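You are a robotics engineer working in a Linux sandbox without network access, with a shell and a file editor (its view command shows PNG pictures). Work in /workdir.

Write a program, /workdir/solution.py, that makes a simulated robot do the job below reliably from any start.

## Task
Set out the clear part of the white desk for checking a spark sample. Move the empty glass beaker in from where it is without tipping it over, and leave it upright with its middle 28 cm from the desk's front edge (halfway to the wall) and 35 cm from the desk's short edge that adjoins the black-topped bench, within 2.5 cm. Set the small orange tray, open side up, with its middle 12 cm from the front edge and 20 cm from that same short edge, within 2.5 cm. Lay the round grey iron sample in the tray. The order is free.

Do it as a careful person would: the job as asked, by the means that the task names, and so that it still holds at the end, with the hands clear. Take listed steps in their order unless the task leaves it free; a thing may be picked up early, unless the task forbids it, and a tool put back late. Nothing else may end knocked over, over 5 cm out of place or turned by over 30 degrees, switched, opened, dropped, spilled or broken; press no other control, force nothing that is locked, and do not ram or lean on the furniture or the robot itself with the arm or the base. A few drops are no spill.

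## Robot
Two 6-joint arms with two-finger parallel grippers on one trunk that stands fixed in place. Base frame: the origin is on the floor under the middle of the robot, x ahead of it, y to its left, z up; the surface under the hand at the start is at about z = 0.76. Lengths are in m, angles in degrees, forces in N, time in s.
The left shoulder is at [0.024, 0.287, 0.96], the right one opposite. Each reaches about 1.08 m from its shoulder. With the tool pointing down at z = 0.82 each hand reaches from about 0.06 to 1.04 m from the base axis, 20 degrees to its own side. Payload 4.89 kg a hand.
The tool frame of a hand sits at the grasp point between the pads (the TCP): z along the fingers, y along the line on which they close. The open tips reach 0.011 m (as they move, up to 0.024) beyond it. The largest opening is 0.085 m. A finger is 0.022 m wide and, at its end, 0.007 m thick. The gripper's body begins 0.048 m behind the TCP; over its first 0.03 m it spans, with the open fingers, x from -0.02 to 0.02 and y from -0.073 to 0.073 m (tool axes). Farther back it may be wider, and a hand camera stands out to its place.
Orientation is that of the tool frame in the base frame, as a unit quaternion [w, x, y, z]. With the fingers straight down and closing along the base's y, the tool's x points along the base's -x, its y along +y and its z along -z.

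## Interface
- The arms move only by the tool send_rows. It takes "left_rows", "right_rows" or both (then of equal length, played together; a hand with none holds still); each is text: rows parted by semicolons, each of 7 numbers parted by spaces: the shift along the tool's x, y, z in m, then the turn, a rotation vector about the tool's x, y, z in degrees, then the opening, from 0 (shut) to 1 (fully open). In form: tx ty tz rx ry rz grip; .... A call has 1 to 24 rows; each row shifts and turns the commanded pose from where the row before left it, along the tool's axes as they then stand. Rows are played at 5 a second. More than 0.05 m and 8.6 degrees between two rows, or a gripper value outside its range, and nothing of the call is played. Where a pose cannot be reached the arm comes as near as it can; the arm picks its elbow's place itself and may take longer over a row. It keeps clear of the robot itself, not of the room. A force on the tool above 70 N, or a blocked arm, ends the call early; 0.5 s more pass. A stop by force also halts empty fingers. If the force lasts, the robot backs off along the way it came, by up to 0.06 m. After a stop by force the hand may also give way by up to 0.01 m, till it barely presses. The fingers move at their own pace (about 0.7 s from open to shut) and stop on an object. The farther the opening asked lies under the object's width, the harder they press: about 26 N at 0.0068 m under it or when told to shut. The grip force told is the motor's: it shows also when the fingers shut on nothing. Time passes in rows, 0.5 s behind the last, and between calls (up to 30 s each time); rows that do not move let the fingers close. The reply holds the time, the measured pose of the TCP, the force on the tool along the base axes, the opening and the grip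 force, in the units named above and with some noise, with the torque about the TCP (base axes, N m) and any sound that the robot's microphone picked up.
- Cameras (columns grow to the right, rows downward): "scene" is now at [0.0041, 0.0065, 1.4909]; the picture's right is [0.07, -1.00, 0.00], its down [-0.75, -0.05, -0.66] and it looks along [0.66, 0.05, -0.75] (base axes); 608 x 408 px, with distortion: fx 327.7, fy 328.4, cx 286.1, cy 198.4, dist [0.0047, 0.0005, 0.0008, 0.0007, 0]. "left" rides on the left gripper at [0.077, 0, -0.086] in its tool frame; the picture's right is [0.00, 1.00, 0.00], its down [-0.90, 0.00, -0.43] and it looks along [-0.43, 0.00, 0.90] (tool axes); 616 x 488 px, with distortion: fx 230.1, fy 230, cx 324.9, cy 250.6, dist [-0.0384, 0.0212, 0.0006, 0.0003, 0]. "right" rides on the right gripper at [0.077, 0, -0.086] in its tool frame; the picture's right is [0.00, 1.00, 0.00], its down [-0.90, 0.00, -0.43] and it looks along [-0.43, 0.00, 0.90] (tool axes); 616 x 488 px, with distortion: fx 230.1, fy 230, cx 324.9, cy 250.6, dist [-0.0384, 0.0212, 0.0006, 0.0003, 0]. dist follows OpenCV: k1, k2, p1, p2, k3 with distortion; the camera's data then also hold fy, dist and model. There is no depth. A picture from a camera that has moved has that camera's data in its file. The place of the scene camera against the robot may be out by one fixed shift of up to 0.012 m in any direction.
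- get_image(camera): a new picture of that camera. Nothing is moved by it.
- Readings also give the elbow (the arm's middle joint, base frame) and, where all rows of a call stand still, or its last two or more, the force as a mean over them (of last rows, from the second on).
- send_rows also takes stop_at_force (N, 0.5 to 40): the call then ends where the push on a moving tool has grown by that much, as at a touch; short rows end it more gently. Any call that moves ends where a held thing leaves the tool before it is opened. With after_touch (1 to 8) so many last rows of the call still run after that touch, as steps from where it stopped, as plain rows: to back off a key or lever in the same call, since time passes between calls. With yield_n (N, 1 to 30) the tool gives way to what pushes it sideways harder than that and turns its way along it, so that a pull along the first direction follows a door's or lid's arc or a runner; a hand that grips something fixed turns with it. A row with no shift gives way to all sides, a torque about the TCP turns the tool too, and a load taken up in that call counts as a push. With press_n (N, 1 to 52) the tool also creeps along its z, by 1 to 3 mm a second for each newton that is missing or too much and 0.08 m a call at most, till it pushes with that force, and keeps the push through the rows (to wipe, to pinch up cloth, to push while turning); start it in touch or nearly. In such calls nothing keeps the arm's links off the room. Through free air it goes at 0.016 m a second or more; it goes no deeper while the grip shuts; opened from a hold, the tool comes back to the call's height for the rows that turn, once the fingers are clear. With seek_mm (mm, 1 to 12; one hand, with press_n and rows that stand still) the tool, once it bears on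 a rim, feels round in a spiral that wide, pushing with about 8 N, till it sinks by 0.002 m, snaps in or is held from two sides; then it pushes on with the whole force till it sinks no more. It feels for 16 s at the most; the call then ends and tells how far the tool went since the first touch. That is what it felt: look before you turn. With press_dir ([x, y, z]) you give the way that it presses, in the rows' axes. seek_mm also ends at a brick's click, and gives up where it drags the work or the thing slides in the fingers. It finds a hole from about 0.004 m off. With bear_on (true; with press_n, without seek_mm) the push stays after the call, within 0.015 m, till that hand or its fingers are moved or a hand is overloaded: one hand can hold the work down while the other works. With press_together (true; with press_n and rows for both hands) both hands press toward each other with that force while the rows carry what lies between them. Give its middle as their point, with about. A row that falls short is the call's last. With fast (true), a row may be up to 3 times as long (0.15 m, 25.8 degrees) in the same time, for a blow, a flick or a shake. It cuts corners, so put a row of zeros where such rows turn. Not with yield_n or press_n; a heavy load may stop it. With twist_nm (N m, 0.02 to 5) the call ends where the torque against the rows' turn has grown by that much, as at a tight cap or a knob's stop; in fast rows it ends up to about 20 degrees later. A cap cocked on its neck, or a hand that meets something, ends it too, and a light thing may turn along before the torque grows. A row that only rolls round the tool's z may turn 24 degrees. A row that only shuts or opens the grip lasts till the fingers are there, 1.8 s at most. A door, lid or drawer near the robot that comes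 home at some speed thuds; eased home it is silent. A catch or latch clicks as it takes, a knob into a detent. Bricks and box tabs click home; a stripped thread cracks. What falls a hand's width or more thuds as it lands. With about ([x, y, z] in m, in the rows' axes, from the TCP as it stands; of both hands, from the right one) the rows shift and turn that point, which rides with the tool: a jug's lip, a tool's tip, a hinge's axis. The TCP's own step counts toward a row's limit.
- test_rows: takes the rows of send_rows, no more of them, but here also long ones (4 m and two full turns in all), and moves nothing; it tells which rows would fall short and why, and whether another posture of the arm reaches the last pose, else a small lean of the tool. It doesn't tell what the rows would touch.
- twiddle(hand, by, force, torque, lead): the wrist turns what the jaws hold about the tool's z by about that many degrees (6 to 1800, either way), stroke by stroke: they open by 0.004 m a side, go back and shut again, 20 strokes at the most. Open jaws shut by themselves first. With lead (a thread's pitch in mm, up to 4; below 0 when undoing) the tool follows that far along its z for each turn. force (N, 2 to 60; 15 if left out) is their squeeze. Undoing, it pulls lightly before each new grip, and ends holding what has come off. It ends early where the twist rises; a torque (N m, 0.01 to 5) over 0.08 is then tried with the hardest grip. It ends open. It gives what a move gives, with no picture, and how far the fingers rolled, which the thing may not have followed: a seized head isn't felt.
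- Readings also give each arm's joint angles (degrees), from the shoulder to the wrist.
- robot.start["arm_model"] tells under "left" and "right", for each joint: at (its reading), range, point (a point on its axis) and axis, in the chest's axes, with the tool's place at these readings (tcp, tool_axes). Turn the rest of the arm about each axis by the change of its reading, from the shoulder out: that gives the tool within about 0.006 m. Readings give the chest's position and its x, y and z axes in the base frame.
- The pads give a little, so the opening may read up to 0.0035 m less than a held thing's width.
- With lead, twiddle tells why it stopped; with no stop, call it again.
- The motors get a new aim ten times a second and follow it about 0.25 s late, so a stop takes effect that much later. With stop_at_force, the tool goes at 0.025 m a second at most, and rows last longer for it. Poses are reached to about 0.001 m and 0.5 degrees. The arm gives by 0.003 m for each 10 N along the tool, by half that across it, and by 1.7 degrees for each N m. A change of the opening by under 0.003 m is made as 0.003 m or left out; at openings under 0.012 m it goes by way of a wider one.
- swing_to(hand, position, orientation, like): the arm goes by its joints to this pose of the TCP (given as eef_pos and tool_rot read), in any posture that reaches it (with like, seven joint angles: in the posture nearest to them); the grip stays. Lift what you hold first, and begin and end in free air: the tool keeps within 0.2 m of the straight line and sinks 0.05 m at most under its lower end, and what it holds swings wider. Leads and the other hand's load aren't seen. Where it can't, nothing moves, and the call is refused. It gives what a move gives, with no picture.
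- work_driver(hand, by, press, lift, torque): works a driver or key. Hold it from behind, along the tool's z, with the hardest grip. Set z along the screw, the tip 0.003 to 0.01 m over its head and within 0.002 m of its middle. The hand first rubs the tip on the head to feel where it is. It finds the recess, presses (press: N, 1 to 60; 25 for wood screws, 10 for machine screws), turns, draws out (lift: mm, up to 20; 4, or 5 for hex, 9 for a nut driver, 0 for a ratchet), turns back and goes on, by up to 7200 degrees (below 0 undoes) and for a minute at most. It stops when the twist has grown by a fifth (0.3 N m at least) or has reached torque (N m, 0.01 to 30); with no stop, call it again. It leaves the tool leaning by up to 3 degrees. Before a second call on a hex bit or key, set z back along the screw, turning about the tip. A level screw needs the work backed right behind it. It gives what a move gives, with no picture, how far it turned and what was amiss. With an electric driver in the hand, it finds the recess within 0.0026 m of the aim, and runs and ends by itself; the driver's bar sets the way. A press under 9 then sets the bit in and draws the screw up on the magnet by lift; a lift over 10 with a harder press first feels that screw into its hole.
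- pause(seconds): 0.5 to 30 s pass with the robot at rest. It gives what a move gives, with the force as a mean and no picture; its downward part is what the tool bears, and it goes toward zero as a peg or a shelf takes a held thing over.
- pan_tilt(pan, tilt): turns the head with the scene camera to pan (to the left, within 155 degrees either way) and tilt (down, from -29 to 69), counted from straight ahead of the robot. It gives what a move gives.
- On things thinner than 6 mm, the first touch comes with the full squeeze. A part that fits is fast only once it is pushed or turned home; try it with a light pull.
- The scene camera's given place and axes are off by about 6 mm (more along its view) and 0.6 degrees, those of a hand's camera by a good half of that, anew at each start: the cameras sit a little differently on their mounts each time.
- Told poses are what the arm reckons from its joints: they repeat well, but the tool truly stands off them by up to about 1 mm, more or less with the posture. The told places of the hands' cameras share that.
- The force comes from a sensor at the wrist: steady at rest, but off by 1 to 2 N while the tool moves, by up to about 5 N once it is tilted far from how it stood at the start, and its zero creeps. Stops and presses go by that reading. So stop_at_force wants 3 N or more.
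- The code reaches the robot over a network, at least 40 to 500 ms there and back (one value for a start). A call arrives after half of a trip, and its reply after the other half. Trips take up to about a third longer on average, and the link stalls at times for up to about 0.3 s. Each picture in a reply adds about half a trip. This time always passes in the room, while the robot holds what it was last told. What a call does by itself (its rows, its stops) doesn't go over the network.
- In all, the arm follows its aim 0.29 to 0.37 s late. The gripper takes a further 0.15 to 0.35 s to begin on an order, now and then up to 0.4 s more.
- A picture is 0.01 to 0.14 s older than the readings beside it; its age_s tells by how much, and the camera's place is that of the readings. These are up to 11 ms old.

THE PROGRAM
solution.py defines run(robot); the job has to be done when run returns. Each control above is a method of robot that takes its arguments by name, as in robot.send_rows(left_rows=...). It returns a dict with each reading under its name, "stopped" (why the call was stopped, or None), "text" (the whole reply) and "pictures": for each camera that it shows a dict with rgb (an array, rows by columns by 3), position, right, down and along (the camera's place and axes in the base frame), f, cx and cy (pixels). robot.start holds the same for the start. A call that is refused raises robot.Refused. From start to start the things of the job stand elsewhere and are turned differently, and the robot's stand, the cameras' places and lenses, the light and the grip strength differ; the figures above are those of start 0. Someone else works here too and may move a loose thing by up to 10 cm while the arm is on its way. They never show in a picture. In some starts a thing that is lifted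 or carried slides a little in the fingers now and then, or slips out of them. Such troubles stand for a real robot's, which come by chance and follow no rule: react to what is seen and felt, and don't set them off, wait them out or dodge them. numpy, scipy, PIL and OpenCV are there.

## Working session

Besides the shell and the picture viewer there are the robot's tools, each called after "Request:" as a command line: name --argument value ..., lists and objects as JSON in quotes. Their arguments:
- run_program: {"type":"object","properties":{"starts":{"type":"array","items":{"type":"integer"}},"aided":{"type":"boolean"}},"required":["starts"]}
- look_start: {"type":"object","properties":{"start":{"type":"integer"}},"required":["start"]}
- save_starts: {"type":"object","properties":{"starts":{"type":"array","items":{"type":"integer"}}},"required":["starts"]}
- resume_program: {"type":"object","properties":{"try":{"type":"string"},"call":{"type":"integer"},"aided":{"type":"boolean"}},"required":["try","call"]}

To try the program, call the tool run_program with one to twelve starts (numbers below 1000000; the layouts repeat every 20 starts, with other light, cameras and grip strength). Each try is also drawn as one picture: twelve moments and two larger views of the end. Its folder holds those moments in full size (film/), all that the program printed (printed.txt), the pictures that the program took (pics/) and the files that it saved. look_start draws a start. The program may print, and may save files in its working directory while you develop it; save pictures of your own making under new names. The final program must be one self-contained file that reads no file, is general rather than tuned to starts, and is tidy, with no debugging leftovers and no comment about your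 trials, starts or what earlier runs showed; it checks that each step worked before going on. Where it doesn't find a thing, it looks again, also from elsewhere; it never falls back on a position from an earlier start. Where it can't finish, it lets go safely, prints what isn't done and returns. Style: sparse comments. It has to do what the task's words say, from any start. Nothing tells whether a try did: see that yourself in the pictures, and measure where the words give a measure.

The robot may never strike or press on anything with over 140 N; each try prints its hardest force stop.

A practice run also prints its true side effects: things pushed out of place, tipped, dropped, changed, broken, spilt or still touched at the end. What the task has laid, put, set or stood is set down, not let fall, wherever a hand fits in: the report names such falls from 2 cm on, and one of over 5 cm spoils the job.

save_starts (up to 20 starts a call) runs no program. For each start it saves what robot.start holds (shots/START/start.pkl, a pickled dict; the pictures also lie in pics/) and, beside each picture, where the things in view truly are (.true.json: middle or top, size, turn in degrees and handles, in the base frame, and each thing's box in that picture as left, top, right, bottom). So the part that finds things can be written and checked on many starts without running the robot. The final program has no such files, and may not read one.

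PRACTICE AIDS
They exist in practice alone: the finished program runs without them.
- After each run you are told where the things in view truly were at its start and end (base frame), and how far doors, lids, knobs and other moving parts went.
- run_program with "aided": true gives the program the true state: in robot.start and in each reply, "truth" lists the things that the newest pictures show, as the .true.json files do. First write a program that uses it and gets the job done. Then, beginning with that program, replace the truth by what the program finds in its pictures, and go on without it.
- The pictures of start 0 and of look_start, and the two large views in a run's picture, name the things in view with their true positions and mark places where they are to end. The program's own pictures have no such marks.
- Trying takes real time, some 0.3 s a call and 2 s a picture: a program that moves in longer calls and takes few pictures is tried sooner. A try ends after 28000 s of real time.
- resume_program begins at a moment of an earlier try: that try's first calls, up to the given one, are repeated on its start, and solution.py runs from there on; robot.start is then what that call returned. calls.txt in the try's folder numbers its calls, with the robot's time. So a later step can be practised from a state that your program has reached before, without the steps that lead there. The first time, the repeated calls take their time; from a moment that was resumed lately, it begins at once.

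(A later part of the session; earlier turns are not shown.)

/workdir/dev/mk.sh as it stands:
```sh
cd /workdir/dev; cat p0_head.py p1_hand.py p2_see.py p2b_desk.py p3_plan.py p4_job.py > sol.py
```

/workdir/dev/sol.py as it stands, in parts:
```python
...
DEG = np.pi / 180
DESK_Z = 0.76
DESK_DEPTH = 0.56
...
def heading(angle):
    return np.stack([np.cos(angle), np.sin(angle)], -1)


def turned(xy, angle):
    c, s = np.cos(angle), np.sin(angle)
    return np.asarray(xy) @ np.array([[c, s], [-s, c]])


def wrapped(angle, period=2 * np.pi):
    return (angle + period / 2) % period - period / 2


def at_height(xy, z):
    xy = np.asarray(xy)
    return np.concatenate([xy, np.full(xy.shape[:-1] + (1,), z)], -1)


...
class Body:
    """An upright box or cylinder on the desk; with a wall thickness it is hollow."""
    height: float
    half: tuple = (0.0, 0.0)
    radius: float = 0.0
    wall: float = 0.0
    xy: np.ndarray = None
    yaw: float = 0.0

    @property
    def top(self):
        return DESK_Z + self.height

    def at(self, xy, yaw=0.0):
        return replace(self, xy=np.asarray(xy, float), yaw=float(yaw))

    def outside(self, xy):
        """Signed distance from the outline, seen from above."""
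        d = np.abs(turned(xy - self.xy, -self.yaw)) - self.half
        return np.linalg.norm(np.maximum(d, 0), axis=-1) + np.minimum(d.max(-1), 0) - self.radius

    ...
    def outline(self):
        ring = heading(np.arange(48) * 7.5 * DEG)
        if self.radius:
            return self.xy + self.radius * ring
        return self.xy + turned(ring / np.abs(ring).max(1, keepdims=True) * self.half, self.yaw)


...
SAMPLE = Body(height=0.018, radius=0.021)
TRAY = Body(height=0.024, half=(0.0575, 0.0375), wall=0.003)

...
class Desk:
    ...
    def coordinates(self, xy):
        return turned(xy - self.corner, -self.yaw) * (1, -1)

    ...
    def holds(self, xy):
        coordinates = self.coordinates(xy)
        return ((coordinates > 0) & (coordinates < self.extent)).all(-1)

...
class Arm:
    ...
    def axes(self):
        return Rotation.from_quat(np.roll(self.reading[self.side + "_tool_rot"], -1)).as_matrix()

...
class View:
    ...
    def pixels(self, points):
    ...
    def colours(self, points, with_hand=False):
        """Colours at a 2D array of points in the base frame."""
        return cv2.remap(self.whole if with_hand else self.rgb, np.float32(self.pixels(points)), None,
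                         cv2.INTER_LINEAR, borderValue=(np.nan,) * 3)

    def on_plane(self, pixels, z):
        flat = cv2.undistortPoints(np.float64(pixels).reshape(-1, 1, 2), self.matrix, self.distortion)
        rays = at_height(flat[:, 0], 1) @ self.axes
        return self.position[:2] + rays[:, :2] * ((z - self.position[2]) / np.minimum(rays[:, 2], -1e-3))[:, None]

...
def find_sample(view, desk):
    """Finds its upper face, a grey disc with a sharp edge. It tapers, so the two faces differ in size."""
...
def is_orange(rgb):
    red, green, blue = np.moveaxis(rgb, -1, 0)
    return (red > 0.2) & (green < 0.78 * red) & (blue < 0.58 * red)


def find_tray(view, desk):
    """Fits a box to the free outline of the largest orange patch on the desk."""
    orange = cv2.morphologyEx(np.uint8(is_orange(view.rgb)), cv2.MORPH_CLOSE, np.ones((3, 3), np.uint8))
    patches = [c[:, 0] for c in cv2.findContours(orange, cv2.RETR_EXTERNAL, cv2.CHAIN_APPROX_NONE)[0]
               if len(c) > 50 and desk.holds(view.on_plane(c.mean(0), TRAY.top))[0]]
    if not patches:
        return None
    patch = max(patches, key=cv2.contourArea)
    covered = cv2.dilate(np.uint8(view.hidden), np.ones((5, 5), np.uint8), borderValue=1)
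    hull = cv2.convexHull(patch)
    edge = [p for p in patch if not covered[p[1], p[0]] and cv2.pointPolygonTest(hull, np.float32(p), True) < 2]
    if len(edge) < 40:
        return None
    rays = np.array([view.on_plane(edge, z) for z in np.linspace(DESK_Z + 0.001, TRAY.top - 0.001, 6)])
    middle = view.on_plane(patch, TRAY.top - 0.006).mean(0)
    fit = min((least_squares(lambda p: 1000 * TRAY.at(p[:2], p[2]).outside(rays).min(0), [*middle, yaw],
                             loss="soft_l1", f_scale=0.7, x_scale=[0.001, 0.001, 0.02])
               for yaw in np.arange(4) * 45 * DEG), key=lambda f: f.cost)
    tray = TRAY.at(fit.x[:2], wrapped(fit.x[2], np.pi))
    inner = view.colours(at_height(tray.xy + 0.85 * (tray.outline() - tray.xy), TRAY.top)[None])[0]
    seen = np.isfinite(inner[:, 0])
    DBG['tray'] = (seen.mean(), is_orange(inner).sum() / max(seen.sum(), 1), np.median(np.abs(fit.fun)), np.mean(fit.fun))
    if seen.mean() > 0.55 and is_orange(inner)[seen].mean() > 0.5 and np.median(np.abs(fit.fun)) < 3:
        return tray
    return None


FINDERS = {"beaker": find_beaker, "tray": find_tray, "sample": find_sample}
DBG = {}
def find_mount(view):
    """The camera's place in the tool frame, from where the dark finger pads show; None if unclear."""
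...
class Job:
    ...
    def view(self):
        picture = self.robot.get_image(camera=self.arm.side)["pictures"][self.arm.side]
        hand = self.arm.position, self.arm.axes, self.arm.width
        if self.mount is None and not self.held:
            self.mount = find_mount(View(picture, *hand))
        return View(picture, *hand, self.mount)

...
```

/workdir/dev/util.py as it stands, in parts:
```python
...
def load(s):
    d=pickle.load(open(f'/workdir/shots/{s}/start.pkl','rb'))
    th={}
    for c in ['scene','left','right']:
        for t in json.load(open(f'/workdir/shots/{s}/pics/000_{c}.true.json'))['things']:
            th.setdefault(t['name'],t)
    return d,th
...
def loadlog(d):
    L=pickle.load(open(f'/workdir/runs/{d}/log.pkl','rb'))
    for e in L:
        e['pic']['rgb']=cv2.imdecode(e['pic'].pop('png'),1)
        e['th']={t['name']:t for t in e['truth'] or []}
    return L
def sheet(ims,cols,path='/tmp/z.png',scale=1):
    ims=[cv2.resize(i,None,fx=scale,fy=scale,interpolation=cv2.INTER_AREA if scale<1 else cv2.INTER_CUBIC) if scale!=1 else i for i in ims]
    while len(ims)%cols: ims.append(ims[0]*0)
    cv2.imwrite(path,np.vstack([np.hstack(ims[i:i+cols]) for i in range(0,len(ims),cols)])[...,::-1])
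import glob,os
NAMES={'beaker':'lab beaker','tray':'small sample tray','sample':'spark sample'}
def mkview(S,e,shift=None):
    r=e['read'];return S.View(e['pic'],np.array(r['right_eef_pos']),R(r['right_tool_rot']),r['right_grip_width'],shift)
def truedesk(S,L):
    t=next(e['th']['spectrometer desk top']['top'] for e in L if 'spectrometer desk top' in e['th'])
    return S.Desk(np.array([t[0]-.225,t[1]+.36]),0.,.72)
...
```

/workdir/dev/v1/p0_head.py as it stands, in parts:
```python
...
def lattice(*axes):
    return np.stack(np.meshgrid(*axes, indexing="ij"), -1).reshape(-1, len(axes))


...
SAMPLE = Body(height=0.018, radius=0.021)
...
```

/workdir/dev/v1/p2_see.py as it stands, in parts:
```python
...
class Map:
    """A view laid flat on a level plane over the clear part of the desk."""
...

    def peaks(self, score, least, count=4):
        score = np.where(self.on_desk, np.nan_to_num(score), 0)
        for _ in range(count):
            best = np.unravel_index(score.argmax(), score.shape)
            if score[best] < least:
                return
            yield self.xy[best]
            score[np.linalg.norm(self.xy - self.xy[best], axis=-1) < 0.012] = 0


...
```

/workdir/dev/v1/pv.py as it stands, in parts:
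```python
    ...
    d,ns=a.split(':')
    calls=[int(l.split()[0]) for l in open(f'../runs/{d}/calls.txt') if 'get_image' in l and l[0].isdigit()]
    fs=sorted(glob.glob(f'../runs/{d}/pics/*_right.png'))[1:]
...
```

```bash
cd /workdir/dev; python - <<'E'
s=open('p0_head.py').read()
s=s.replace("""    wall: float = 0.0
    xy:""","""    wall: float = 0.0
    on_edge: bool = False
    xy:""")
s=s.replace("""TRAY = Body(""","""SAMPLE_ON_EDGE = Body(height=0.041, half=(0.009, 0.0205), on_edge=True)  # its yaw is that of its axis
TRAY = Body(""")
open('p0_head.py','w').write(s)
s=open('p2_see.py').read()
a=s.index('def find_tray');b=s.index('FINDERS =')
new='''def patches(view, desk, mask, z):
    """Outlines of the mask's patches that lie over the desk, the largest first."""
    outlines = [c[:, 0] for c in cv2.findContours(mask, cv2.RETR_EXTERNAL, cv2.CHAIN_APPROX_NONE)[0]
                if len(c) > 50 and desk.holds(view.on_plane(c.mean(0), z))[0]]
    return sorted(outlines, key=cv2.contourArea, reverse=True)


def fit_outline(view, patch, body, heights, halves):
    """Fits a body, as rectangular slices, to a patch's free outline; returns it and the misfit in mm."""
    covered = cv2.dilate(np.uint8(view.hidden), np.ones((5, 5), np.uint8), borderValue=1)
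    hull = cv2.convexHull(patch)
    edge = [p for p in patch if not covered[p[1], p[0]] and cv2.pointPolygonTest(hull, np.float32(p), True) < 2]
    if len(edge) < 40:
        return None, None
    rays = np.array([view.on_plane(edge, DESK_Z + height) for height in heights])
    slices = replace(body, half=halves)
    middle = view.on_plane(patch, body.top - body.height / 3).mean(0)
    fit = min((least_squares(lambda p: 1000 * slices.at(p[:2], p[2]).outside(rays).min(0), [*middle, yaw],
                             loss="soft_l1", f_scale=0.7, x_scale=[0.001, 0.001, 0.02])
               for yaw in np.arange(4) * 45 * DEG), key=lambda f: f.cost)
    return body.at(fit.x[:2], wrapped(fit.x[2], np.pi)), np.median(np.abs(fit.fun))


def find_tray(view, desk):
    """Fits a box to the largest orange patch on the desk."""
    orange = cv2.morphologyEx(np.uint8(is_orange(view.rgb)), cv2.MORPH_CLOSE, np.ones((3, 3), np.uint8))
    for patch in patches(view, desk, orange, TRAY.top)[:1]:
        tray, misfit = fit_outline(view, patch, TRAY, np.linspace(0.001, TRAY.height - 0.001, 6), TRAY.half)
        if tray and misfit < 3:
            inner = view.colours(at_height(tray.xy + 0.85 * (tray.outline() - tray.xy), TRAY.top)[None])[0]
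            seen = np.isfinite(inner[:, 0])
            if seen.mean() > 0.55 and is_orange(inner)[seen].mean() > 0.5:
                return tray
    return None


def find_sample_on_edge(view, desk):
    """Fits a standing wheel to a grey patch that is darker than what lies around it."""
    red = np.ascontiguousarray(view.whole[..., 0])
    around = cv2.morphologyEx(red, cv2.MORPH_CLOSE, np.ones((101, 101), np.uint8))
    thickness, radius = SAMPLE_ON_EDGE.half
    cos, sin = heading(np.linspace(10, 170, 13) * DEG).T
    halves = np.stack([np.full_like(sin, thickness), radius * sin], -1)[:, None]
    for level in LEVELS:
        dark = np.uint8((red < level * around) & ~is_orange(view.whole) & ~view.hidden)
        dark = cv2.morphologyEx(dark, cv2.MORPH_OPEN, np.ones((5, 5), np.uint8))
        for patch in patches(view, desk, dark, DESK_Z + radius):
            if not 0.03 < np.ptp(view.on_plane(patch, DESK_Z + radius), axis=0).max() < 0.12:
                continue
            wheel, misfit = fit_outline(view, patch, SAMPLE_ON_EDGE, radius * (1 - cos), halves)
            if wheel is None:
                continue
            ring = 0.85 * radius * heading(np.arange(24) * 15 * DEG)
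            points = np.vstack([np.c_[wheel.xy + turned(np.c_[np.full(24, s * 0.7 * thickness), ring[:, 0]], wheel.yaw), DESK_Z + radius + ring[:, 1]] for s in (1, -1)])
            px = view.pixels(points)
            filled = np.mean([cv2.pointPolygonTest(patch, np.float32(p), False) >= 0 for p in px])
            DBG.setdefault('wheel', []).append((level, wheel, misfit, filled, patch))
    return None


LEVELS = (0.45, 0.55, 0.65, 0.75)
'''
open('p2_see.py','w').write(s[:a]+new+s[b:])
E
sh mk.sh; cat > t_edge.py <<'E'
from util import *
import sol as S,sys
ims=[]
for d in sorted(os.path.basename(x) for p in sys.argv[1:] for x in glob.glob('../runs/'+p)):
    L=loadlog(d);desk=truedesk(S,L);k=0
    m=next(m for m in (S.find_mount(mkview(S,e)) for e in L[:4]) if m is not None)
    for e in L:
        t=e['th'].get('spark sample')
        if not t or not .778<t['centre'][2]<.786 or e['holding']: continue
        v=mkview(S,e,m);c=np.array(t['centre']);p=v.pixels(c)
        if not (15<p[0]<600 and 15<p[1]<470) or v.hidden[int(p[1]),int(p[0])]: continue
        k+=1
        if k>9: break
        S.DBG.clear();S.find_sample_on_edge(v,desk);W=[w for w in S.DBG.get('wheel',[]) if np.linalg.norm(w[1].xy-c[:2])<.03]
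        h=int(230*.045/max(.08,(c-v.position)@v.axes[2]));z=166/(2*h);M=np.float32([[z,0,(h-p[0])*z],[0,z,(h-p[1])*z]])
        im=cv2.warpAffine(e['pic']['rgb'],M,(166,166),flags=cv2.INTER_CUBIC)
        for i,w in enumerate(W):
            if w[0] in(.55,): cv2.polylines(im,[np.int32(w[4]*z+M[:,2])],True,(0,255,0),1)
            cv2.putText(im,'%d %.0fmm %.0f %.1f %.2f'%(w[0]*100,np.linalg.norm(w[1].xy-c[:2])*1e3,w[1].yaw/S.DEG,w[2],w[3]),(2,10+11*i),0,.36,(255,0,0),1)
        cv2.putText(im,f'{d[9:]} {e["n"]} {"FLAT" if S.find_sample(v,desk) else ""}',(2,160),0,.4,(0,0,255),1);ims.append(im)
    while len(ims)%9: ims.append(ims[0]*0)
sheet(ims,9)
E
python t_edge.py '020_*' 017_start7
```

```text
(no output)
```

View /tmp/z.png

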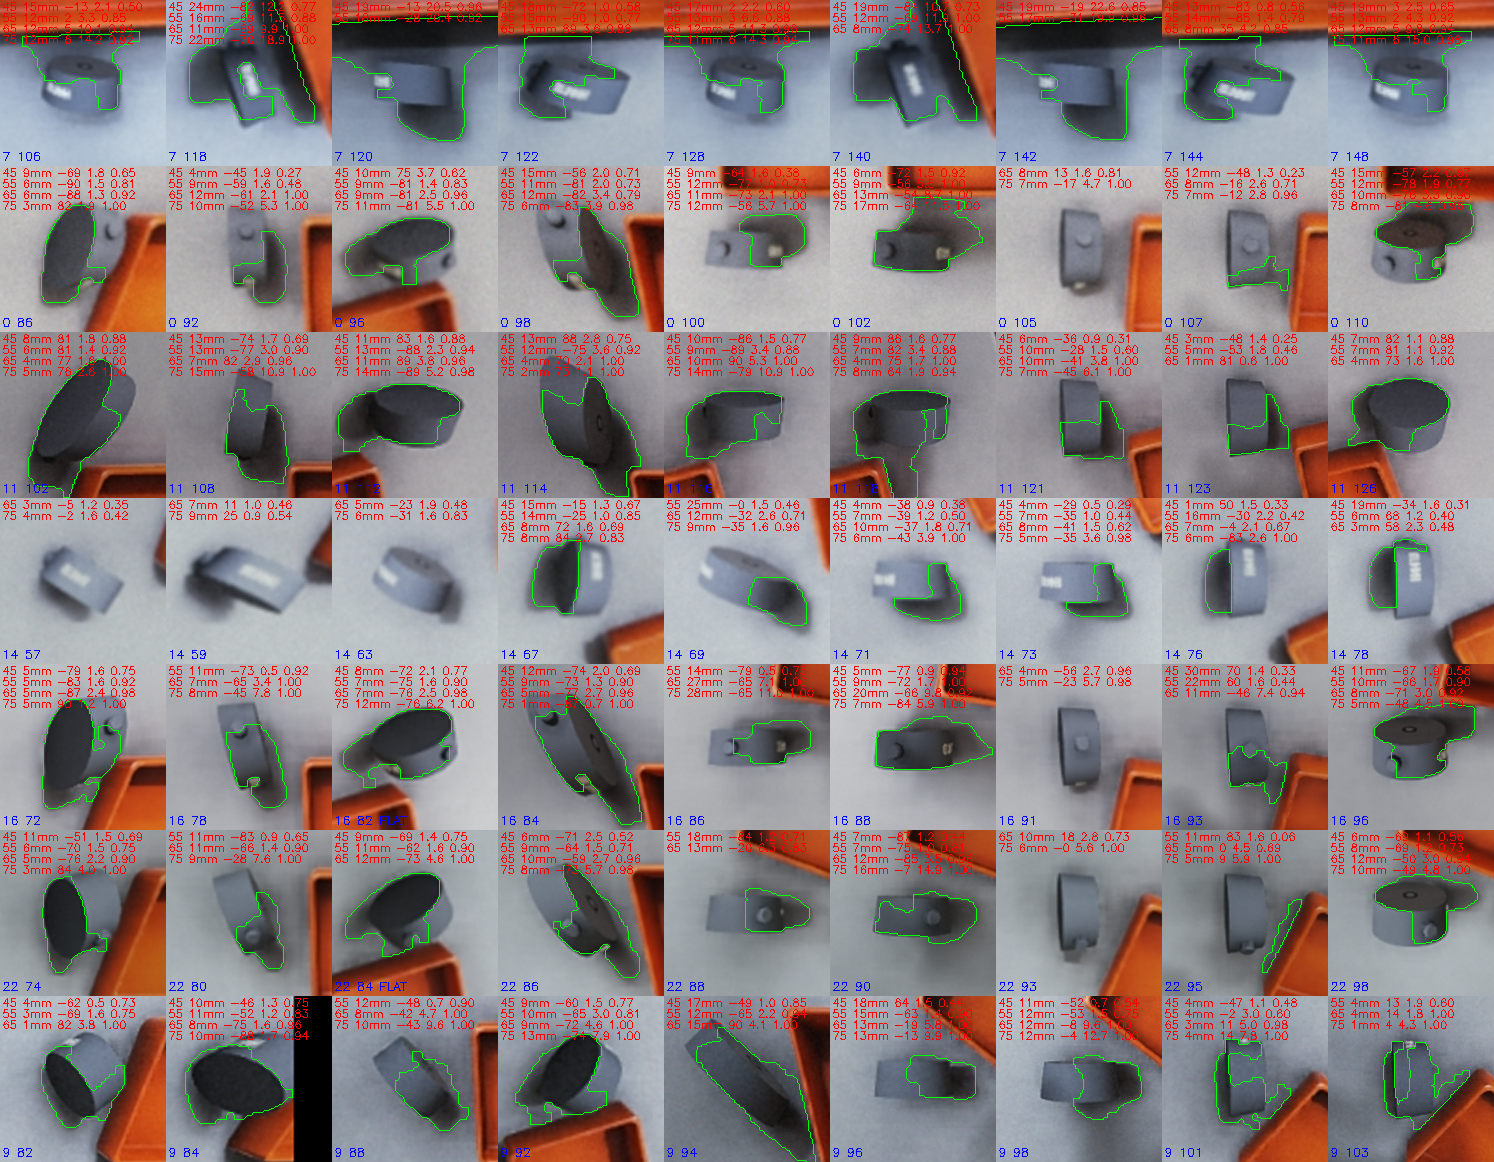

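```bash
cd /workdir/dev; cp v1/p2_see.py p2_see.py; python - <<'E'
s=open('p2_see.py').read()
a=s.index('FINDERS =')
new='''def wheel_edges(view, poses):
    """Middles and spans, in pixels, of the visible edges of the standing sample at each (x, y, yaw)."""
    lean = np.arctan(SAMPLE_TAPER / SAMPLE.height)
    along = np.linspace(-0.5, 0.5, 4)[:, None]
    cos, sin = heading(np.arange(24) * 15 * DEG).T[:, None] * (SAMPLE_ON_EDGE.half[1] - SAMPLE_TAPER * along)
    out, up = np.moveaxis(turned(np.stack(np.broadcast_arrays(along * SAMPLE.height, sin), -1), -lean), -1, 0)
    x, y, yaw = poses.T[..., None, None]
    corners = view.pixels(np.stack(np.broadcast_arrays(x + out * np.cos(yaw) - cos * np.sin(yaw),
                                                       y + out * np.sin(yaw) + cos * np.cos(yaw),
                                                       DESK_Z + SAMPLE_ON_EDGE.half[1] + up), -1))
    rims, flanks = corners[:, [0, -1]], np.diff(corners, axis=1)
    arcs = np.roll(rims, -1, 2) - rims
    side_seen = cross(arcs[:, 0], flanks[:, 0]) < 0
    face_seen = cross(arcs[:, :, 0], arcs[:, :, 6]) * (1, -1) > 0
    spans = np.concatenate([arcs * (face_seen[..., None] | side_seen[:, None])[..., None],
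                            flanks * (side_seen != np.roll(side_seen, 1, 1))[:, None, :, None]], 1)
    middles = np.concatenate([rims + arcs / 2, corners[:, :-1] + flanks / 2], 1)
    return middles.reshape(len(poses), -1, 2), spans.reshape(len(poses), -1, 2)


def cross(a, b):
    return a[..., 0] * b[..., 1] - a[..., 1] * b[..., 0]


def edge_match(view, poses, blur):
    """For each pose, the share of the standing sample's edges that the picture shows."""
    level = np.log(cv2.GaussianBlur(view.rgb[..., 2], (0, 0), blur) + 0.15)
    level -= cv2.GaussianBlur(level, (0, 0), 2 * blur + 1) * HP
    slope = np.nan_to_num(np.dstack(np.gradient(level)[::-1])) * np.hypot(blur, 1)
    middles, spans = wheel_edges(view, poses)
    slopes, lengths = cv2.remap(slope, np.float32(middles), None, cv2.INTER_LINEAR), np.linalg.norm(spans, axis=-1)
    agreement = np.abs(cross(slopes, spans)) - np.abs((slopes * spans).sum(-1))
    return (agreement / SAT).clip(-0.3 * lengths, lengths).sum(1) / lengths.sum(1)


HP, SAT = 1, 0.02


def find_sample_on_edge(view, desk):
    """Matches its edges near each dark grey spot."""
    flat = Map(view, desk, SAMPLE_ON_EDGE.top - 0.01)
    red = np.where(is_orange(flat.rgb), 1, np.nan_to_num(flat.rgb[..., 0], nan=1))
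    spot = cv2.blur(red, (11, 11))
    darkness = 1 - spot / np.median(list(flat.ring(spot, 0.045)), 0)
    for xy in flat.peaks(darkness, 0.15, count=2, spacing=0.04):
        pose = np.array([*xy, 0])
        scale = view.matrix[0, 0] / ((at_height(xy, DESK_Z + 0.02) - view.position) @ view.axes[2])
        for step, count, turn, turns in ((0.002, 10, 15, 12), (0.0007, 4, 4, 4)):
            shifts = step * np.arange(-count, count + 1)
            poses = pose + lattice(shifts, shifts, np.arange(-turns, turns) * turn * DEG)
            match = edge_match(view, poses, max(0.5 * step * scale, 0.5))
            pose = poses[match.argmax()]
        DBG.setdefault('wheel', []).append((pose, match.max(), xy))
    return None


'''
s=s[:a]+new+s[a:]
s=s.replace("def peaks(self, score, least, count=4):","def peaks(self, score, least, count=4, spacing=0.012):").replace("axis=-1) < 0.012] = 0","axis=-1) < spacing] = 0")
open('p2_see.py','w').write(s)
s=open('p0_head.py').read()
s=s.replace("half=(0.009, 0.0205)","half=(0.009, 0.02)").replace("TRAY = Body(","SAMPLE_TAPER = 0.0022\nTRAY = Body(")
open('p0_head.py','w').write(s)
s=open('t_edge.py').read()
a=s.index("        S.DBG.clear();S.find_sample_on_edge");b=s.index("        cv2.putText(im,f'{d[9:]}")
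s=s[:a]+'''        S.DBG.clear();S.find_sample_on_edge(v,desk);W=sorted(S.DBG.get('wheel',[]),key=lambda w:-w[1])
        h=int(230*.045/max(.08,(c-v.position)@v.axes[2]));z=166/(2*h);M=np.float32([[z,0,(h-p[0])*z],[0,z,(h-p[1])*z]])
        im=cv2.warpAffine(e['pic']['rgb'],M,(166,166),flags=cv2.INTER_CUBIC)
        for i,w in enumerate(W):
            if i==0:
                for q,sp in zip(*[a[0] for a in S.wheel_edges(v,w[0][None])]):
                    if np.abs(sp).sum()>0: cv2.circle(im,np.int32(q*z+M[:,2]),1,(0,255,0),-1)
            cv2.putText(im,'%.0fmm %.0f %.2f (%.0f)'%(np.linalg.norm(w[0][:2]-c[:2])*1e3,S.wrapped(w[0][2],np.pi)/S.DEG,w[1],np.linalg.norm(w[2]-c[:2])*1e3),(2,12+13*i),0,.42,(255,0,0),1)
'''+s[b:]
open('t_edge.py','w').write(s)
E
sh mk.sh; time python t_edge.py '020_*' 017_start7
```

```text
real	1m3.106s
user	1m2.492s
sys	0m4.026s
```

View /tmp/z.png

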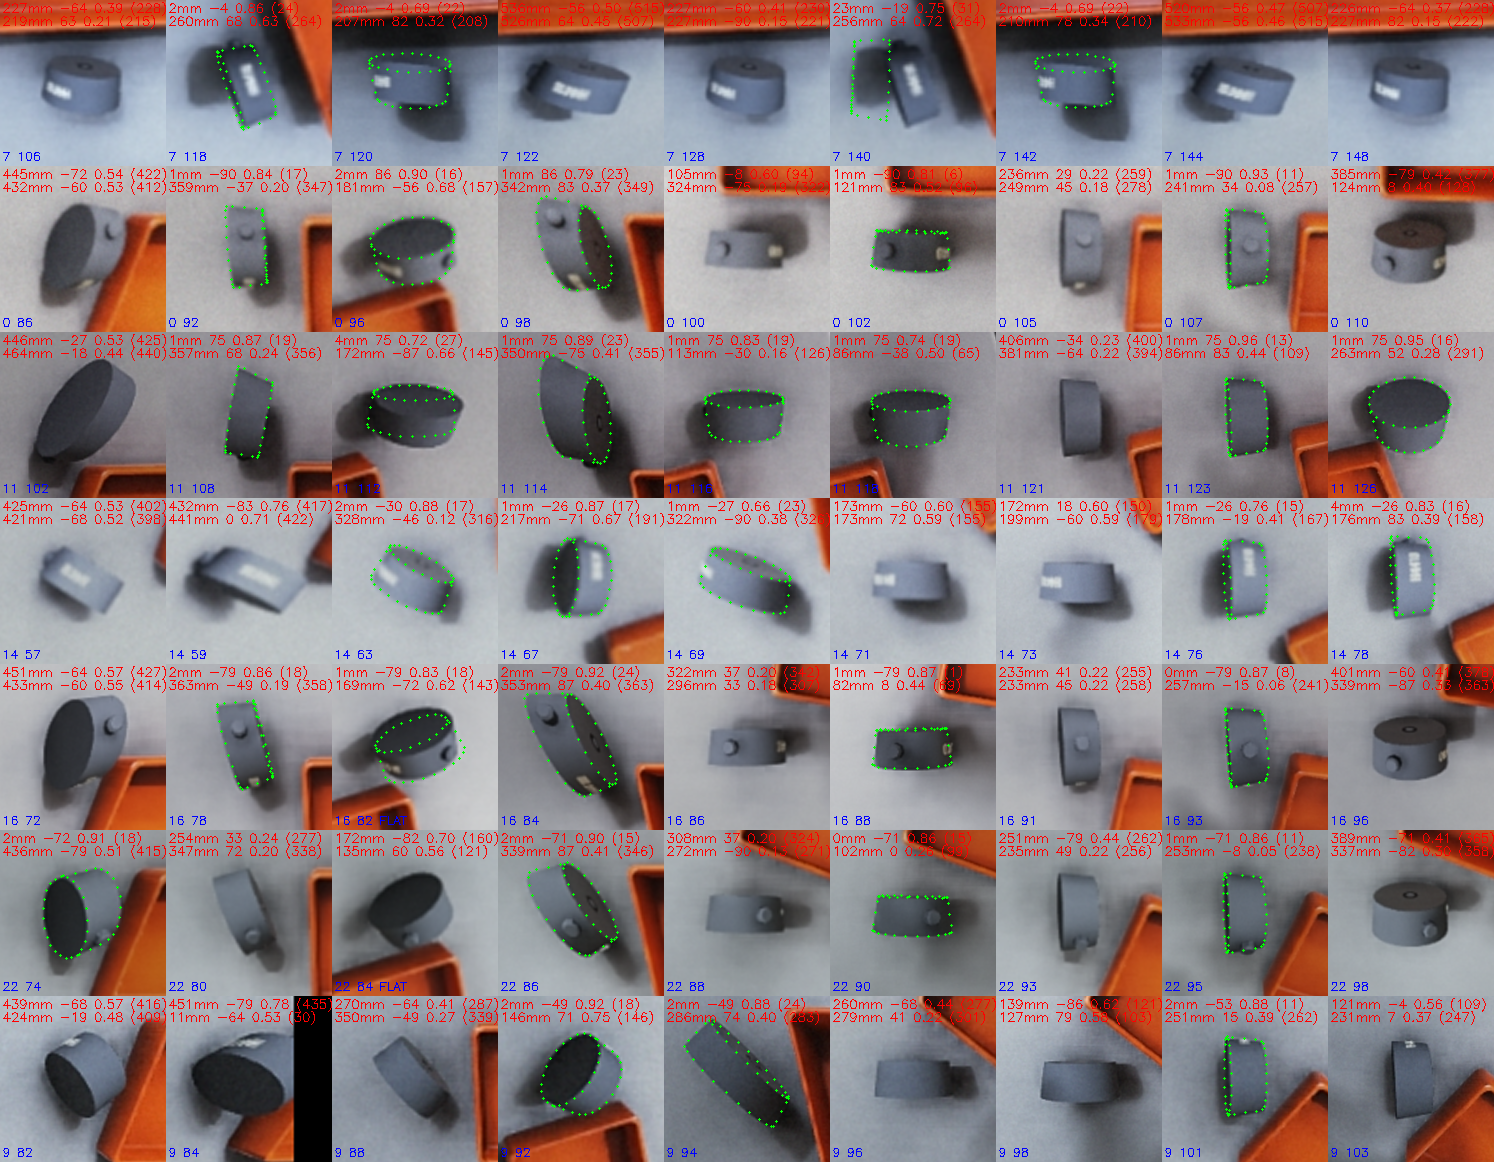

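```bash
cd /workdir/dev; python - <<'E'
s=open('p2_see.py').read()
a=s.index('def find_sample_on_edge');b=s.index('FINDERS =')
new='''def find_sample_on_edge(view, desk):
    """Matches its edges near each dark grey spot."""
    flat = Map(view, desk, SAMPLE_ON_EDGE.top - 0.01)
    red = np.where(is_orange(flat.rgb), 1, np.nan_to_num(flat.rgb[..., 0], nan=1))
    spot = cv2.medianBlur(np.uint8(200 * red.clip(0, 1.2)), 13) / np.float32(200)
    spot = cv2.blur(spot, (9, 9))
    darkness = 1 - spot / (np.percentile(np.nan_to_num(list(flat.ring(spot, 0.045)), nan=1), 30, axis=0) + 0.01)
    darkness *= desk.coordinates(flat.xy)[..., 1] < desk.clear_length - 0.02
    for xy in flat.peaks(darkness, 0.12, count=5, spacing=0.025):
        pose = np.array([*xy, 0])
        scale = view.matrix[0, 0] / ((at_height(xy, DESK_Z + 0.02) - view.position) @ view.axes[2])
        for step, count, turn, turns in ((0.002, 11, 15, 12), (0.0007, 4, 4, 4)):
            shifts = step * np.arange(-count, count + 1)
            poses = pose + lattice(shifts, shifts, np.arange(-turns, turns) * turn * DEG)
            match = edge_match(view, poses, max(0.5 * step * scale, 0.5))
            pose = poses[match.argmax()]
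        inner = view.colours(at_height(SAMPLE_ON_EDGE.at(pose[:2], pose[2]).outline() * .6 + .4 * pose[:2], DESK_Z + 0.02)[None])[0]
        DBG.setdefault('wheel', []).append((pose, match.max(), xy, np.median(inner, 0), darkness[np.unravel_index(np.linalg.norm(flat.xy - xy, axis=-1).argmin(), darkness.shape)], scale))
    return None


'''
open('p2_see.py','w').write(s[:a]+new+s[b:])
E
sh mk.sh; cat > t_edge2.py <<'E'
from util import *
import sol as S,sys
from multiprocessing import Pool
def one(d):
    L=loadlog(d);desk=truedesk(S,L);desk.clear_length=.708;out=[]
    m=next(m for m in (S.find_mount(mkview(S,e)) for e in L[:4]) if m is not None)
    for e in L[2:]:
        if e['holding']=='sample': continue
        t=e['th'].get('spark sample');v=mkview(S,e,m);c=np.array(t['centre']) if t else None
        edge=bool(t) and .778<c[2]<.786 and not e['holding'];vis=False
        if t:
            p=v.pixels(c);vis=25<p[0]<590 and 25<p[1]<460 and not v.hidden[int(p[1]),int(p[0])]
        flat=S.find_sample(v,desk)
        if flat and not edge: continue
        S.DBG.clear();r=S.find_sample_on_edge(v,desk)
        out.append(dict(d=d,n=e['n'],z=v.tcp[2],edge=edge,vis=vis,c=c,flat=bool(flat),W=S.DBG.get('wheel',[]),hold=e['holding'],r=r and (*r.xy,r.yaw)))
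    return out
if __name__=='__main__':
    cv2.setNumThreads(1)
    ds=sorted(os.path.basename(x) for p in sys.argv[1:] for x in glob.glob('../runs/'+p))
    pickle.dump(sum(Pool(2).map(one,ds,1),[]),open('/tmp/edge.pkl','wb'))
E
cat > t_edge3.py <<'E'
import pickle,numpy as np
R=pickle.load(open('/tmp/edge.pkl','rb'));T=[];F=[];M=[]
for r in R:
    hit=[(i,w) for i,w in enumerate(r['W']) if r['edge'] and np.linalg.norm(w[0][:2]-r['c'][:2])<.006]
    if r['edge'] and r['vis']:
        if hit:
            i,w=max(hit,key=lambda h:h[1][1]);T.append((w[1],hit[0][0],w[3][0],w[4],w[5],r['d'][9:],r['n']))
        else: M.append((r['d'][9:],r['n'],round(r['z'],2)))
    for w in r['W']:
        dist=np.linalg.norm(w[0][:2]-r['c'][:2]) if r['c'] is not None else 1
        if not(r['edge'] and dist<.006): F.append((w[1],dist,w[3][0],w[3][2],w[4],w[5],r['d'][1:3]+'_'+r['d'][9:],r['n'],r['edge'],r['hold']))
print('true',len(T),'scores',np.round(sorted(t[0] for t in T)[:12],2),'rank',np.bincount([t[1] for t in T]),'red',np.round(np.nanpercentile([t[2] for t in T],[0,50,100]),2),'dark',np.round(np.percentile([t[3] for t in T],[0,10,50]),2),'scale',np.round(np.percentile([t[4] for t in T],[0,10,50])))
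print('miss',[(a,b,float(c)) for a,b,c in M]);print('false',len(F))
for f in sorted(F,key=lambda f:-f[0])[:22]: print('  %.2f dist %.3f red %.2f blue %.2f dark %.2f scale %.0f'%f[:6],*f[6:])
E
time python t_edge2.py '020_*' 017_start7 '008_*'; python t_edge3.py
```

```text
true 59 scores [0.76 0.76 0.77 0.79 0.8  0.8  0.81 0.81 0.82 0.82 0.82 0.82] rank [27 16  5  8  3] red [0.19 0.52 0.77] dark [0.2  0.43 0.61] scale [668. 794. 997.]
miss [('0', 100, 0.91), ('11', 121, 0.9), ('14', 57, 0.96), ('14', 71, 0.9), ('16', 86, 0.9), ('22', 88, 0.9), ('9', 82, 0.96), ('9', 96, 0.9)]
false 887
  0.84 dist 0.365 red 0.35 blue 0.23 dark 0.49 scale 1003 08_8 13 False None
  0.83 dist 0.365 red 0.36 blue 0.23 dark 0.35 scale 955 08_8 13 False None
  0.80 dist 0.266 red 0.29 blue 0.22 dark 0.54 scale 1084 08_12 15 False None
  0.78 dist 0.298 red 0.23 blue 0.17 dark 0.59 scale 1007 08_12 15 False None
  0.78 dist 0.416 red 0.30 blue 0.25 dark 0.32 scale 1070 08_10 31 False None
  0.78 dist 0.370 red 0.52 blue 0.15 dark 0.49 scale 1060 08_8 13 False None
  0.77 dist 0.378 red 0.96 blue 0.95 dark 0.75 scale 786 20_14 81 True None
  0.77 dist 0.358 red 0.71 blue 0.24 dark 0.46 scale 1032 08_14 22 False None
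  0.76 dist 0.059 red 0.35 blue 0.33 dark 0.46 scale 700 20_14 67 True None
  0.75 dist 0.109 red 0.31 blue 0.30 dark 0.65 scale 1173 20_0 110 True None
  0.75 dist 0.224 red 0.37 blue 0.17 dark 0.38 scale 1105 20_16 15 False None
  0.75 dist 0.134 red 0.20 blue 0.20 dark 0.69 scale 1333 20_9 98 True None
  0.75 dist 0.390 red 0.26 blue 0.23 dark 0.53 scale 1018 20_9 30 False None
  0.75 dist 0.413 red 0.27 blue 0.20 dark 0.42 scale 973 08_14 22 False None
  0.75 dist 0.120 red 0.39 blue 0.43 dark 0.70 scale 956 20_11 112 True None
  0.74 dist 0.303 red 0.26 blue 0.22 dark 0.67 scale 2072 17_7 49 False None
  0.74 dist 0.127 red 0.46 blue 0.50 dark 0.67 scale 946 20_22 84 True None
  0.74 dist 0.305 red 0.72 blue 0.88 dark 0.79 scale 1060 17_7 138 True None
  0.74 dist 0.387 red 0.37 blue 0.28 dark 0.34 scale 1007 08_10 31 False None
  0.74 dist 0.385 red 0.25 blue 0.17 dark 0.54 scale 983 20_9 30 False None
  0.74 dist 0.090 red 0.21 blue 0.17 dark 0.74 scale 986 20_9 94 True None
  0.74 dist 0.304 red 0.72 blue 0.88 dark 0.70 scale 1065 17_7 116 True None
real	3m11.381s
user	5m55.270s
sys	0m20.050s
```

```bash
cd /workdir/dev; python - <<'E'
s=open('p2_see.py').read()
a=s.index('def edge_match');b=s.index('FINDERS =')
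new='''def edge_match(view, poses, blur):
    """For each pose, the share of the standing sample's edges that the picture shows."""
    distance = (at_height(poses[:, :2].mean(0), DESK_Z) - view.position) @ view.axes[2]
    blur = max(blur * view.matrix[0, 0] / distance, 0.5)
    level = np.log(cv2.GaussianBlur(view.rgb[..., 2], (0, 0), blur) + 0.15)
    level -= cv2.GaussianBlur(level, (0, 0), 2 * blur + 1)
    slope = np.nan_to_num(np.dstack(np.gradient(level)[::-1])) * np.hypot(blur, 1)
    middles, spans = wheel_edges(view, poses)
    slopes, lengths = cv2.remap(slope, np.float32(middles), None, cv2.INTER_LINEAR), np.linalg.norm(spans, axis=-1)
    agreement = np.abs(cross(slopes, spans)) - np.abs((slopes * spans).sum(-1))
    return (agreement / 0.02).clip(-0.3 * lengths, lengths).sum(1) / lengths.sum(1)


def dark_spots(views, desk):
    """Places above the desk that are dark and not orange from all sides."""
    maps = [Map(view, desk, SAMPLE_ON_EDGE.top - 0.012) for view in views]
    red = np.array([np.where(is_orange(flat.rgb), 1, flat.rgb[..., 0]) for flat in maps])
    brightest = np.where(np.isfinite(red).sum(0) > 1, np.nan_to_num(red).max(0), 1)
    clear = desk.coordinates(maps[0].xy)[..., 1] < desk.clear_length - 0.02
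    return list(maps[0].peaks(clear * (1 - cv2.blur(brightest, (7, 7))), 0.15, spacing=0.03))


def find_sample_on_edge(views, spots):
    """Matches the edges of a standing wheel near each spot, in all views that show it."""
    best, least = None, 0.0
    for xy in spots:
        around = at_height(SAMPLE.at(xy).outline(), DESK_Z + 0.02)[None]
        showing = [view for view in views if np.isfinite(view.colours(around)).all()]
        if not showing:
            continue
        pose = np.array([*xy, 0])
        for step, count, turn, turns in ((0.002, 10, 15, 12), (0.0007, 4, 4, 4)):
            shifts = step * np.arange(-count, count + 1)
            poses = pose + lattice(shifts, shifts, np.arange(-turns, turns) * turn * DEG)
            match = np.mean([edge_match(view, poses, step / 2) for view in showing], 0)
            pose = poses[match.argmax()]
        DBG.setdefault('wheel', []).append((pose, match.max(), xy, len(showing)))
        if match.max() > least:
            best, least = SAMPLE_ON_EDGE.at(pose[:2], wrapped(pose[2], np.pi)), match.max()
    return best


'''
open('p2_see.py','w').write(s[:a]+new+s[b:])
E
sh mk.sh; cat > t_edge4.py <<'E'
from util import *
import sol as S,sys,time
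rng=np.random.default_rng(0)
for d in sorted(os.path.basename(x) for p in sys.argv[1:] for x in glob.glob('../runs/'+p)):
    L=loadlog(d);desk=truedesk(S,L);desk.clear_length=.708
    m=next(m for m in (S.find_mount(mkview(S,e)) for e in L[:4]) if m is not None)
    on=[i for i,e in enumerate(L) if 'spark sample' in e['th'] and .778<e['th']['spark sample']['centre'][2]<.786 and not e['holding']]
    if not on: continue
    c=np.array(L[on[0]]['th']['spark sample']['centre'][:2]);E=L[on[0]:]
    E=[e for e in E if 'spark sample' not in e['th'] or np.linalg.norm(np.array(e['th']['spark sample']['centre'][:2])-c)<.004 and not e['holding']]
    V=[mkview(S,e,m) for e in E];far=[v for v in V if v.tcp[2]>.95][:11]
    S.DBG.clear();t=time.process_time();S.find_sample_on_edge(far,S.dark_spots(far,desk))
    print(d,len(far),'%.1fs'%(time.process_time()-t),' | '.join('%.0fmm (%.0f) yaw %.0f s %.2f n%d'%(np.linalg.norm(w[0][:2]-c)*1e3,np.linalg.norm(w[2]-c)*1e3,S.wrapped(w[0][2],np.pi)/S.DEG,w[1],w[3]) for w in S.DBG.get('wheel',[])))
    o=[]
    for v in V:
        if v.tcp[2]<.95:
            S.DBG.clear();S.find_sample_on_edge([v],[c+rng.uniform(-.012,.012,2)]);w=S.DBG.get('wheel')
            o.append('%.0fmm %.0f %.2f'%(np.linalg.norm(w[0][0][:2]-c)*1e3,S.wrapped(w[0][0][2],np.pi)/S.DEG,w[0][1]) if w else 'hidden')
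    n=[]
    for e in L[2:on[0]]:
        t=e['th'].get('spark sample')
        if t and not e['holding'] and e['read']['right_eef_pos'][2]<.95 and np.linalg.norm(np.array(e['read']['right_eef_pos'][:2])-t['centre'][:2])<.03:
            S.DBG.clear();S.find_sample_on_edge([mkview(S,e,m)],[np.array(t['centre'][:2])]);n+=['%.2f'%w[1] for w in S.DBG.get('wheel',[])]
    print('    near:',' | '.join(o),'   flat:',*n)
E
python t_edge4.py '020_*' 017_start7
```

```text
017_start7 11 1.2s 213mm (211) yaw 79 s 0.25 n1 | 205mm (191) yaw 74 s 0.25 n2 | 196mm (188) yaw 86 s 0.28 n2 | 193mm (182) yaw 78 s 0.23 n2
    near:     flat: 0.37 0.47 0.33 0.38 0.49 0.36
020_start0 7 1.1s 316mm (314) yaw -86 s 0.30 n2 | 302mm (294) yaw -90 s 0.26 n2 | 288mm (280) yaw 82 s 0.25 n2 | 289mm (279) yaw 82 s 0.27 n2
    near: 2mm 86 0.90 | 1mm -90 0.85 | 1mm -90 0.88 | 1mm -90 0.89 | 1mm 86 0.93    flat: 0.56 0.59 0.39
020_start11 7 1.4s 1mm (14) yaw 75 s 0.87 n4 | 334mm (326) yaw -86 s 0.29 n2 | 284mm (278) yaw 82 s 0.25 n2 | 320mm (305) yaw -90 s 0.27 n2
    near: 1mm 75 0.77 | 2mm 75 0.73 | 2mm 75 0.94 | 1mm 75 0.98 | 1mm 75 0.94    flat: 0.56 0.60 0.29 0.57 0.60 0.35 0.61 0.65 0.37
020_start14 7 1.1s 315mm (302) yaw -90 s 0.26 n2 | 303mm (296) yaw -90 s 0.24 n2 | 301mm (292) yaw -90 s 0.23 n2 | 301mm (294) yaw -90 s 0.22 n2
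    near: 1mm -30 0.75 | 1mm -26 0.79 | 1mm -26 0.77 | 1mm -30 0.83 | 1mm -30 0.85    flat: 0.58 0.46 0.45
020_start16 7 1.2s 329mm (329) yaw -90 s 0.27 n2 | 316mm (307) yaw -90 s 0.25 n2 | 290mm (284) yaw 86 s 0.22 n2 | 289mm (279) yaw 82 s 0.23 n2
    near: 13mm -79 0.75 | 2mm -83 0.80 | 3mm -82 0.83 | 0mm -79 0.86 | 1mm -79 0.98    flat: 0.56 0.61 0.38
020_start22 7 1.1s 335mm (320) yaw -86 s 0.27 n2 | 310mm (307) yaw -90 s 0.24 n2 | 293mm (284) yaw -82 s 0.23 n2 | 297mm (291) yaw -90 s 0.25 n2
    near: 1mm -71 0.81 | 0mm -71 0.85 | 2mm -72 0.78 | 3mm -71 0.69 | 1mm -71 0.93    flat: 0.60 0.58 0.37
020_start9 7 1.1s 322mm (309) yaw 86 s 0.29 n2 | 291mm (282) yaw 82 s 0.28 n2 | 292mm (281) yaw 86 s 0.29 n2 | 298mm (293) yaw -82 s 0.26 n2
    near: 14mm -52 0.60 | 1mm -52 0.78 | 2mm -52 0.90 | 1mm -53 0.90 | 2mm -49 0.94    flat: 0.52 0.62 0.37 0.50 0.60 0.37
```

```bash
cd /workdir/dev; cat > t_map.py <<'E'
from util import *
import sol as S,sys
ims=[]
for d in ['017_start7','020_start0','020_start14','020_start9']:
    L=loadlog(d);desk=truedesk(S,L);desk.clear_length=.708
    m=next(m for m in (S.find_mount(mkview(S,e)) for e in L[:4]) if m is not None)
    on=[i for i,e in enumerate(L) if 'spark sample' in e['th'] and .778<e['th']['spark sample']['centre'][2]<.786 and not e['holding']]
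    V=[mkview(S,e,m) for e in L[on[0]:]];far=[v for v in V if v.tcp[2]>.95][:11]
    maps=[S.Map(v,desk,.789) for v in far]
    red=np.array([np.where(S.is_orange(f.rgb),1,f.rgb[...,0]) for f in maps])
    b=np.where(np.isfinite(red).sum(0)>1,np.nan_to_num(red).max(0),1)
    ims.append(cv2.cvtColor(np.uint8((b*200).clip(0,255)),cv2.COLOR_GRAY2RGB))
sheet(ims,2,scale=.8)
E
python t_map.py
```

```text
(no output)
```

View /tmp/z.png

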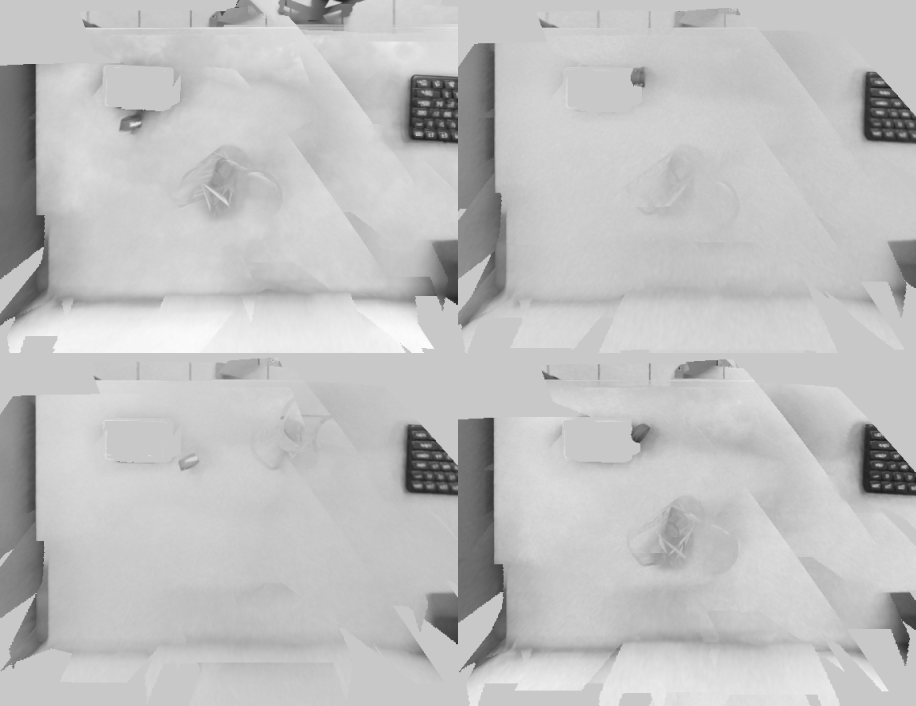

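```bash
cd /workdir/dev; python - <<'E'
s=open('p2_see.py').read()
a=s.index('def dark_spots');b=s.index('def find_sample_on_edge')
new='''def dark_spots(views, desk):
    """Places just above the clear part of the desk that look dark, and not orange, from all sides."""
    maps = [Map(view, desk, SAMPLE_ON_EDGE.top - 0.016) for view in views]
    red = np.array([np.where(is_orange(flat.rgb), 1, flat.rgb[..., 0]) for flat in maps])
    darkness = np.nansum(1 - red, 0) / np.maximum(np.isfinite(red).sum(0), 2)
    places = desk.coordinates(maps[0].xy)
    clear = ((places > (0, 0.04)) & (places < (DESK_DEPTH - 0.04, desk.clear_length - 0.02))).all(-1)
    return maps[0].peaks(clear * cv2.blur(np.float32(darkness), (9, 9)), 0.2, count=6, spacing=0.03)


'''
open('p2_see.py','w').write(s[:a]+new+s[b:])
E
sh mk.sh; python t_edge4.py '020_*' 017_start7 | grep -v near
```

```text
017_start7 11 2.7s 1mm (26) yaw -4 s 0.81 n4 | 2mm (27) yaw -3 s 0.78 n3 | 51mm (50) yaw -23 s 0.45 n4 | 2mm (15) yaw -4 s 0.82 n4 | 312mm (341) yaw 56 s 0.14 n3 | 285mm (308) yaw 64 s 0.23 n2
020_start0 7 2.6s 0mm (13) yaw -90 s 0.76 n4 | 460mm (475) yaw 38 s 0.15 n3 | 0mm (18) yaw -90 s 0.76 n4 | 447mm (440) yaw 53 s 0.17 n3 | 145mm (130) yaw -4 s 0.37 n3 | 1mm (24) yaw -90 s 0.76 n4
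020_start11 7 2.5s 0mm (17) yaw 75 s 0.88 n4 | 1mm (13) yaw 75 s 0.88 n4 | 120mm (112) yaw 0 s 0.41 n3 | 190mm (173) yaw 7 s 0.71 n1 | 110mm (128) yaw 4 s 0.53 n4 | 163mm (138) yaw 0 s 0.40 n3
020_start14 7 2.6s 1mm (14) yaw -26 s 0.76 n5 | 1mm (20) yaw -26 s 0.76 n5 | 406mm (425) yaw 37 s 0.14 n2 | 114mm (114) yaw 0 s 0.54 n3 | 381mm (394) yaw 45 s 0.16 n2 | 74mm (79) yaw -7 s 0.51 n4
020_start16 7 2.1s 1mm (12) yaw -79 s 0.85 n4 | 496mm (493) yaw -75 s 0.12 n3 | 478mm (455) yaw -75 s 0.17 n2 | 403mm (400) yaw 49 s 0.16 n2 | 349mm (377) yaw 37 s 0.21 n2 | 99mm (118) yaw -15 s 0.51 n4
020_start22 7 2.2s 2mm (13) yaw -71 s 0.82 n4 | 2mm (21) yaw -71 s 0.82 n4 | 496mm (473) yaw -41 s 0.10 n3 | 351mm (372) yaw 41 s 0.21 n2 | 430mm (434) yaw 60 s 0.18 n2 | 379mm (395) yaw 53 s 0.16 n2
020_start9 7 2.6s 2mm (12) yaw -49 s 0.76 n5 | 2mm (22) yaw -49 s 0.76 n5 | 485mm (465) yaw -30 s 0.14 n3 | 98mm (86) yaw 4 s 0.47 n4 | 412mm (426) yaw 44 s 0.35 n1 | 111mm (110) yaw -3 s 0.49 n3
```

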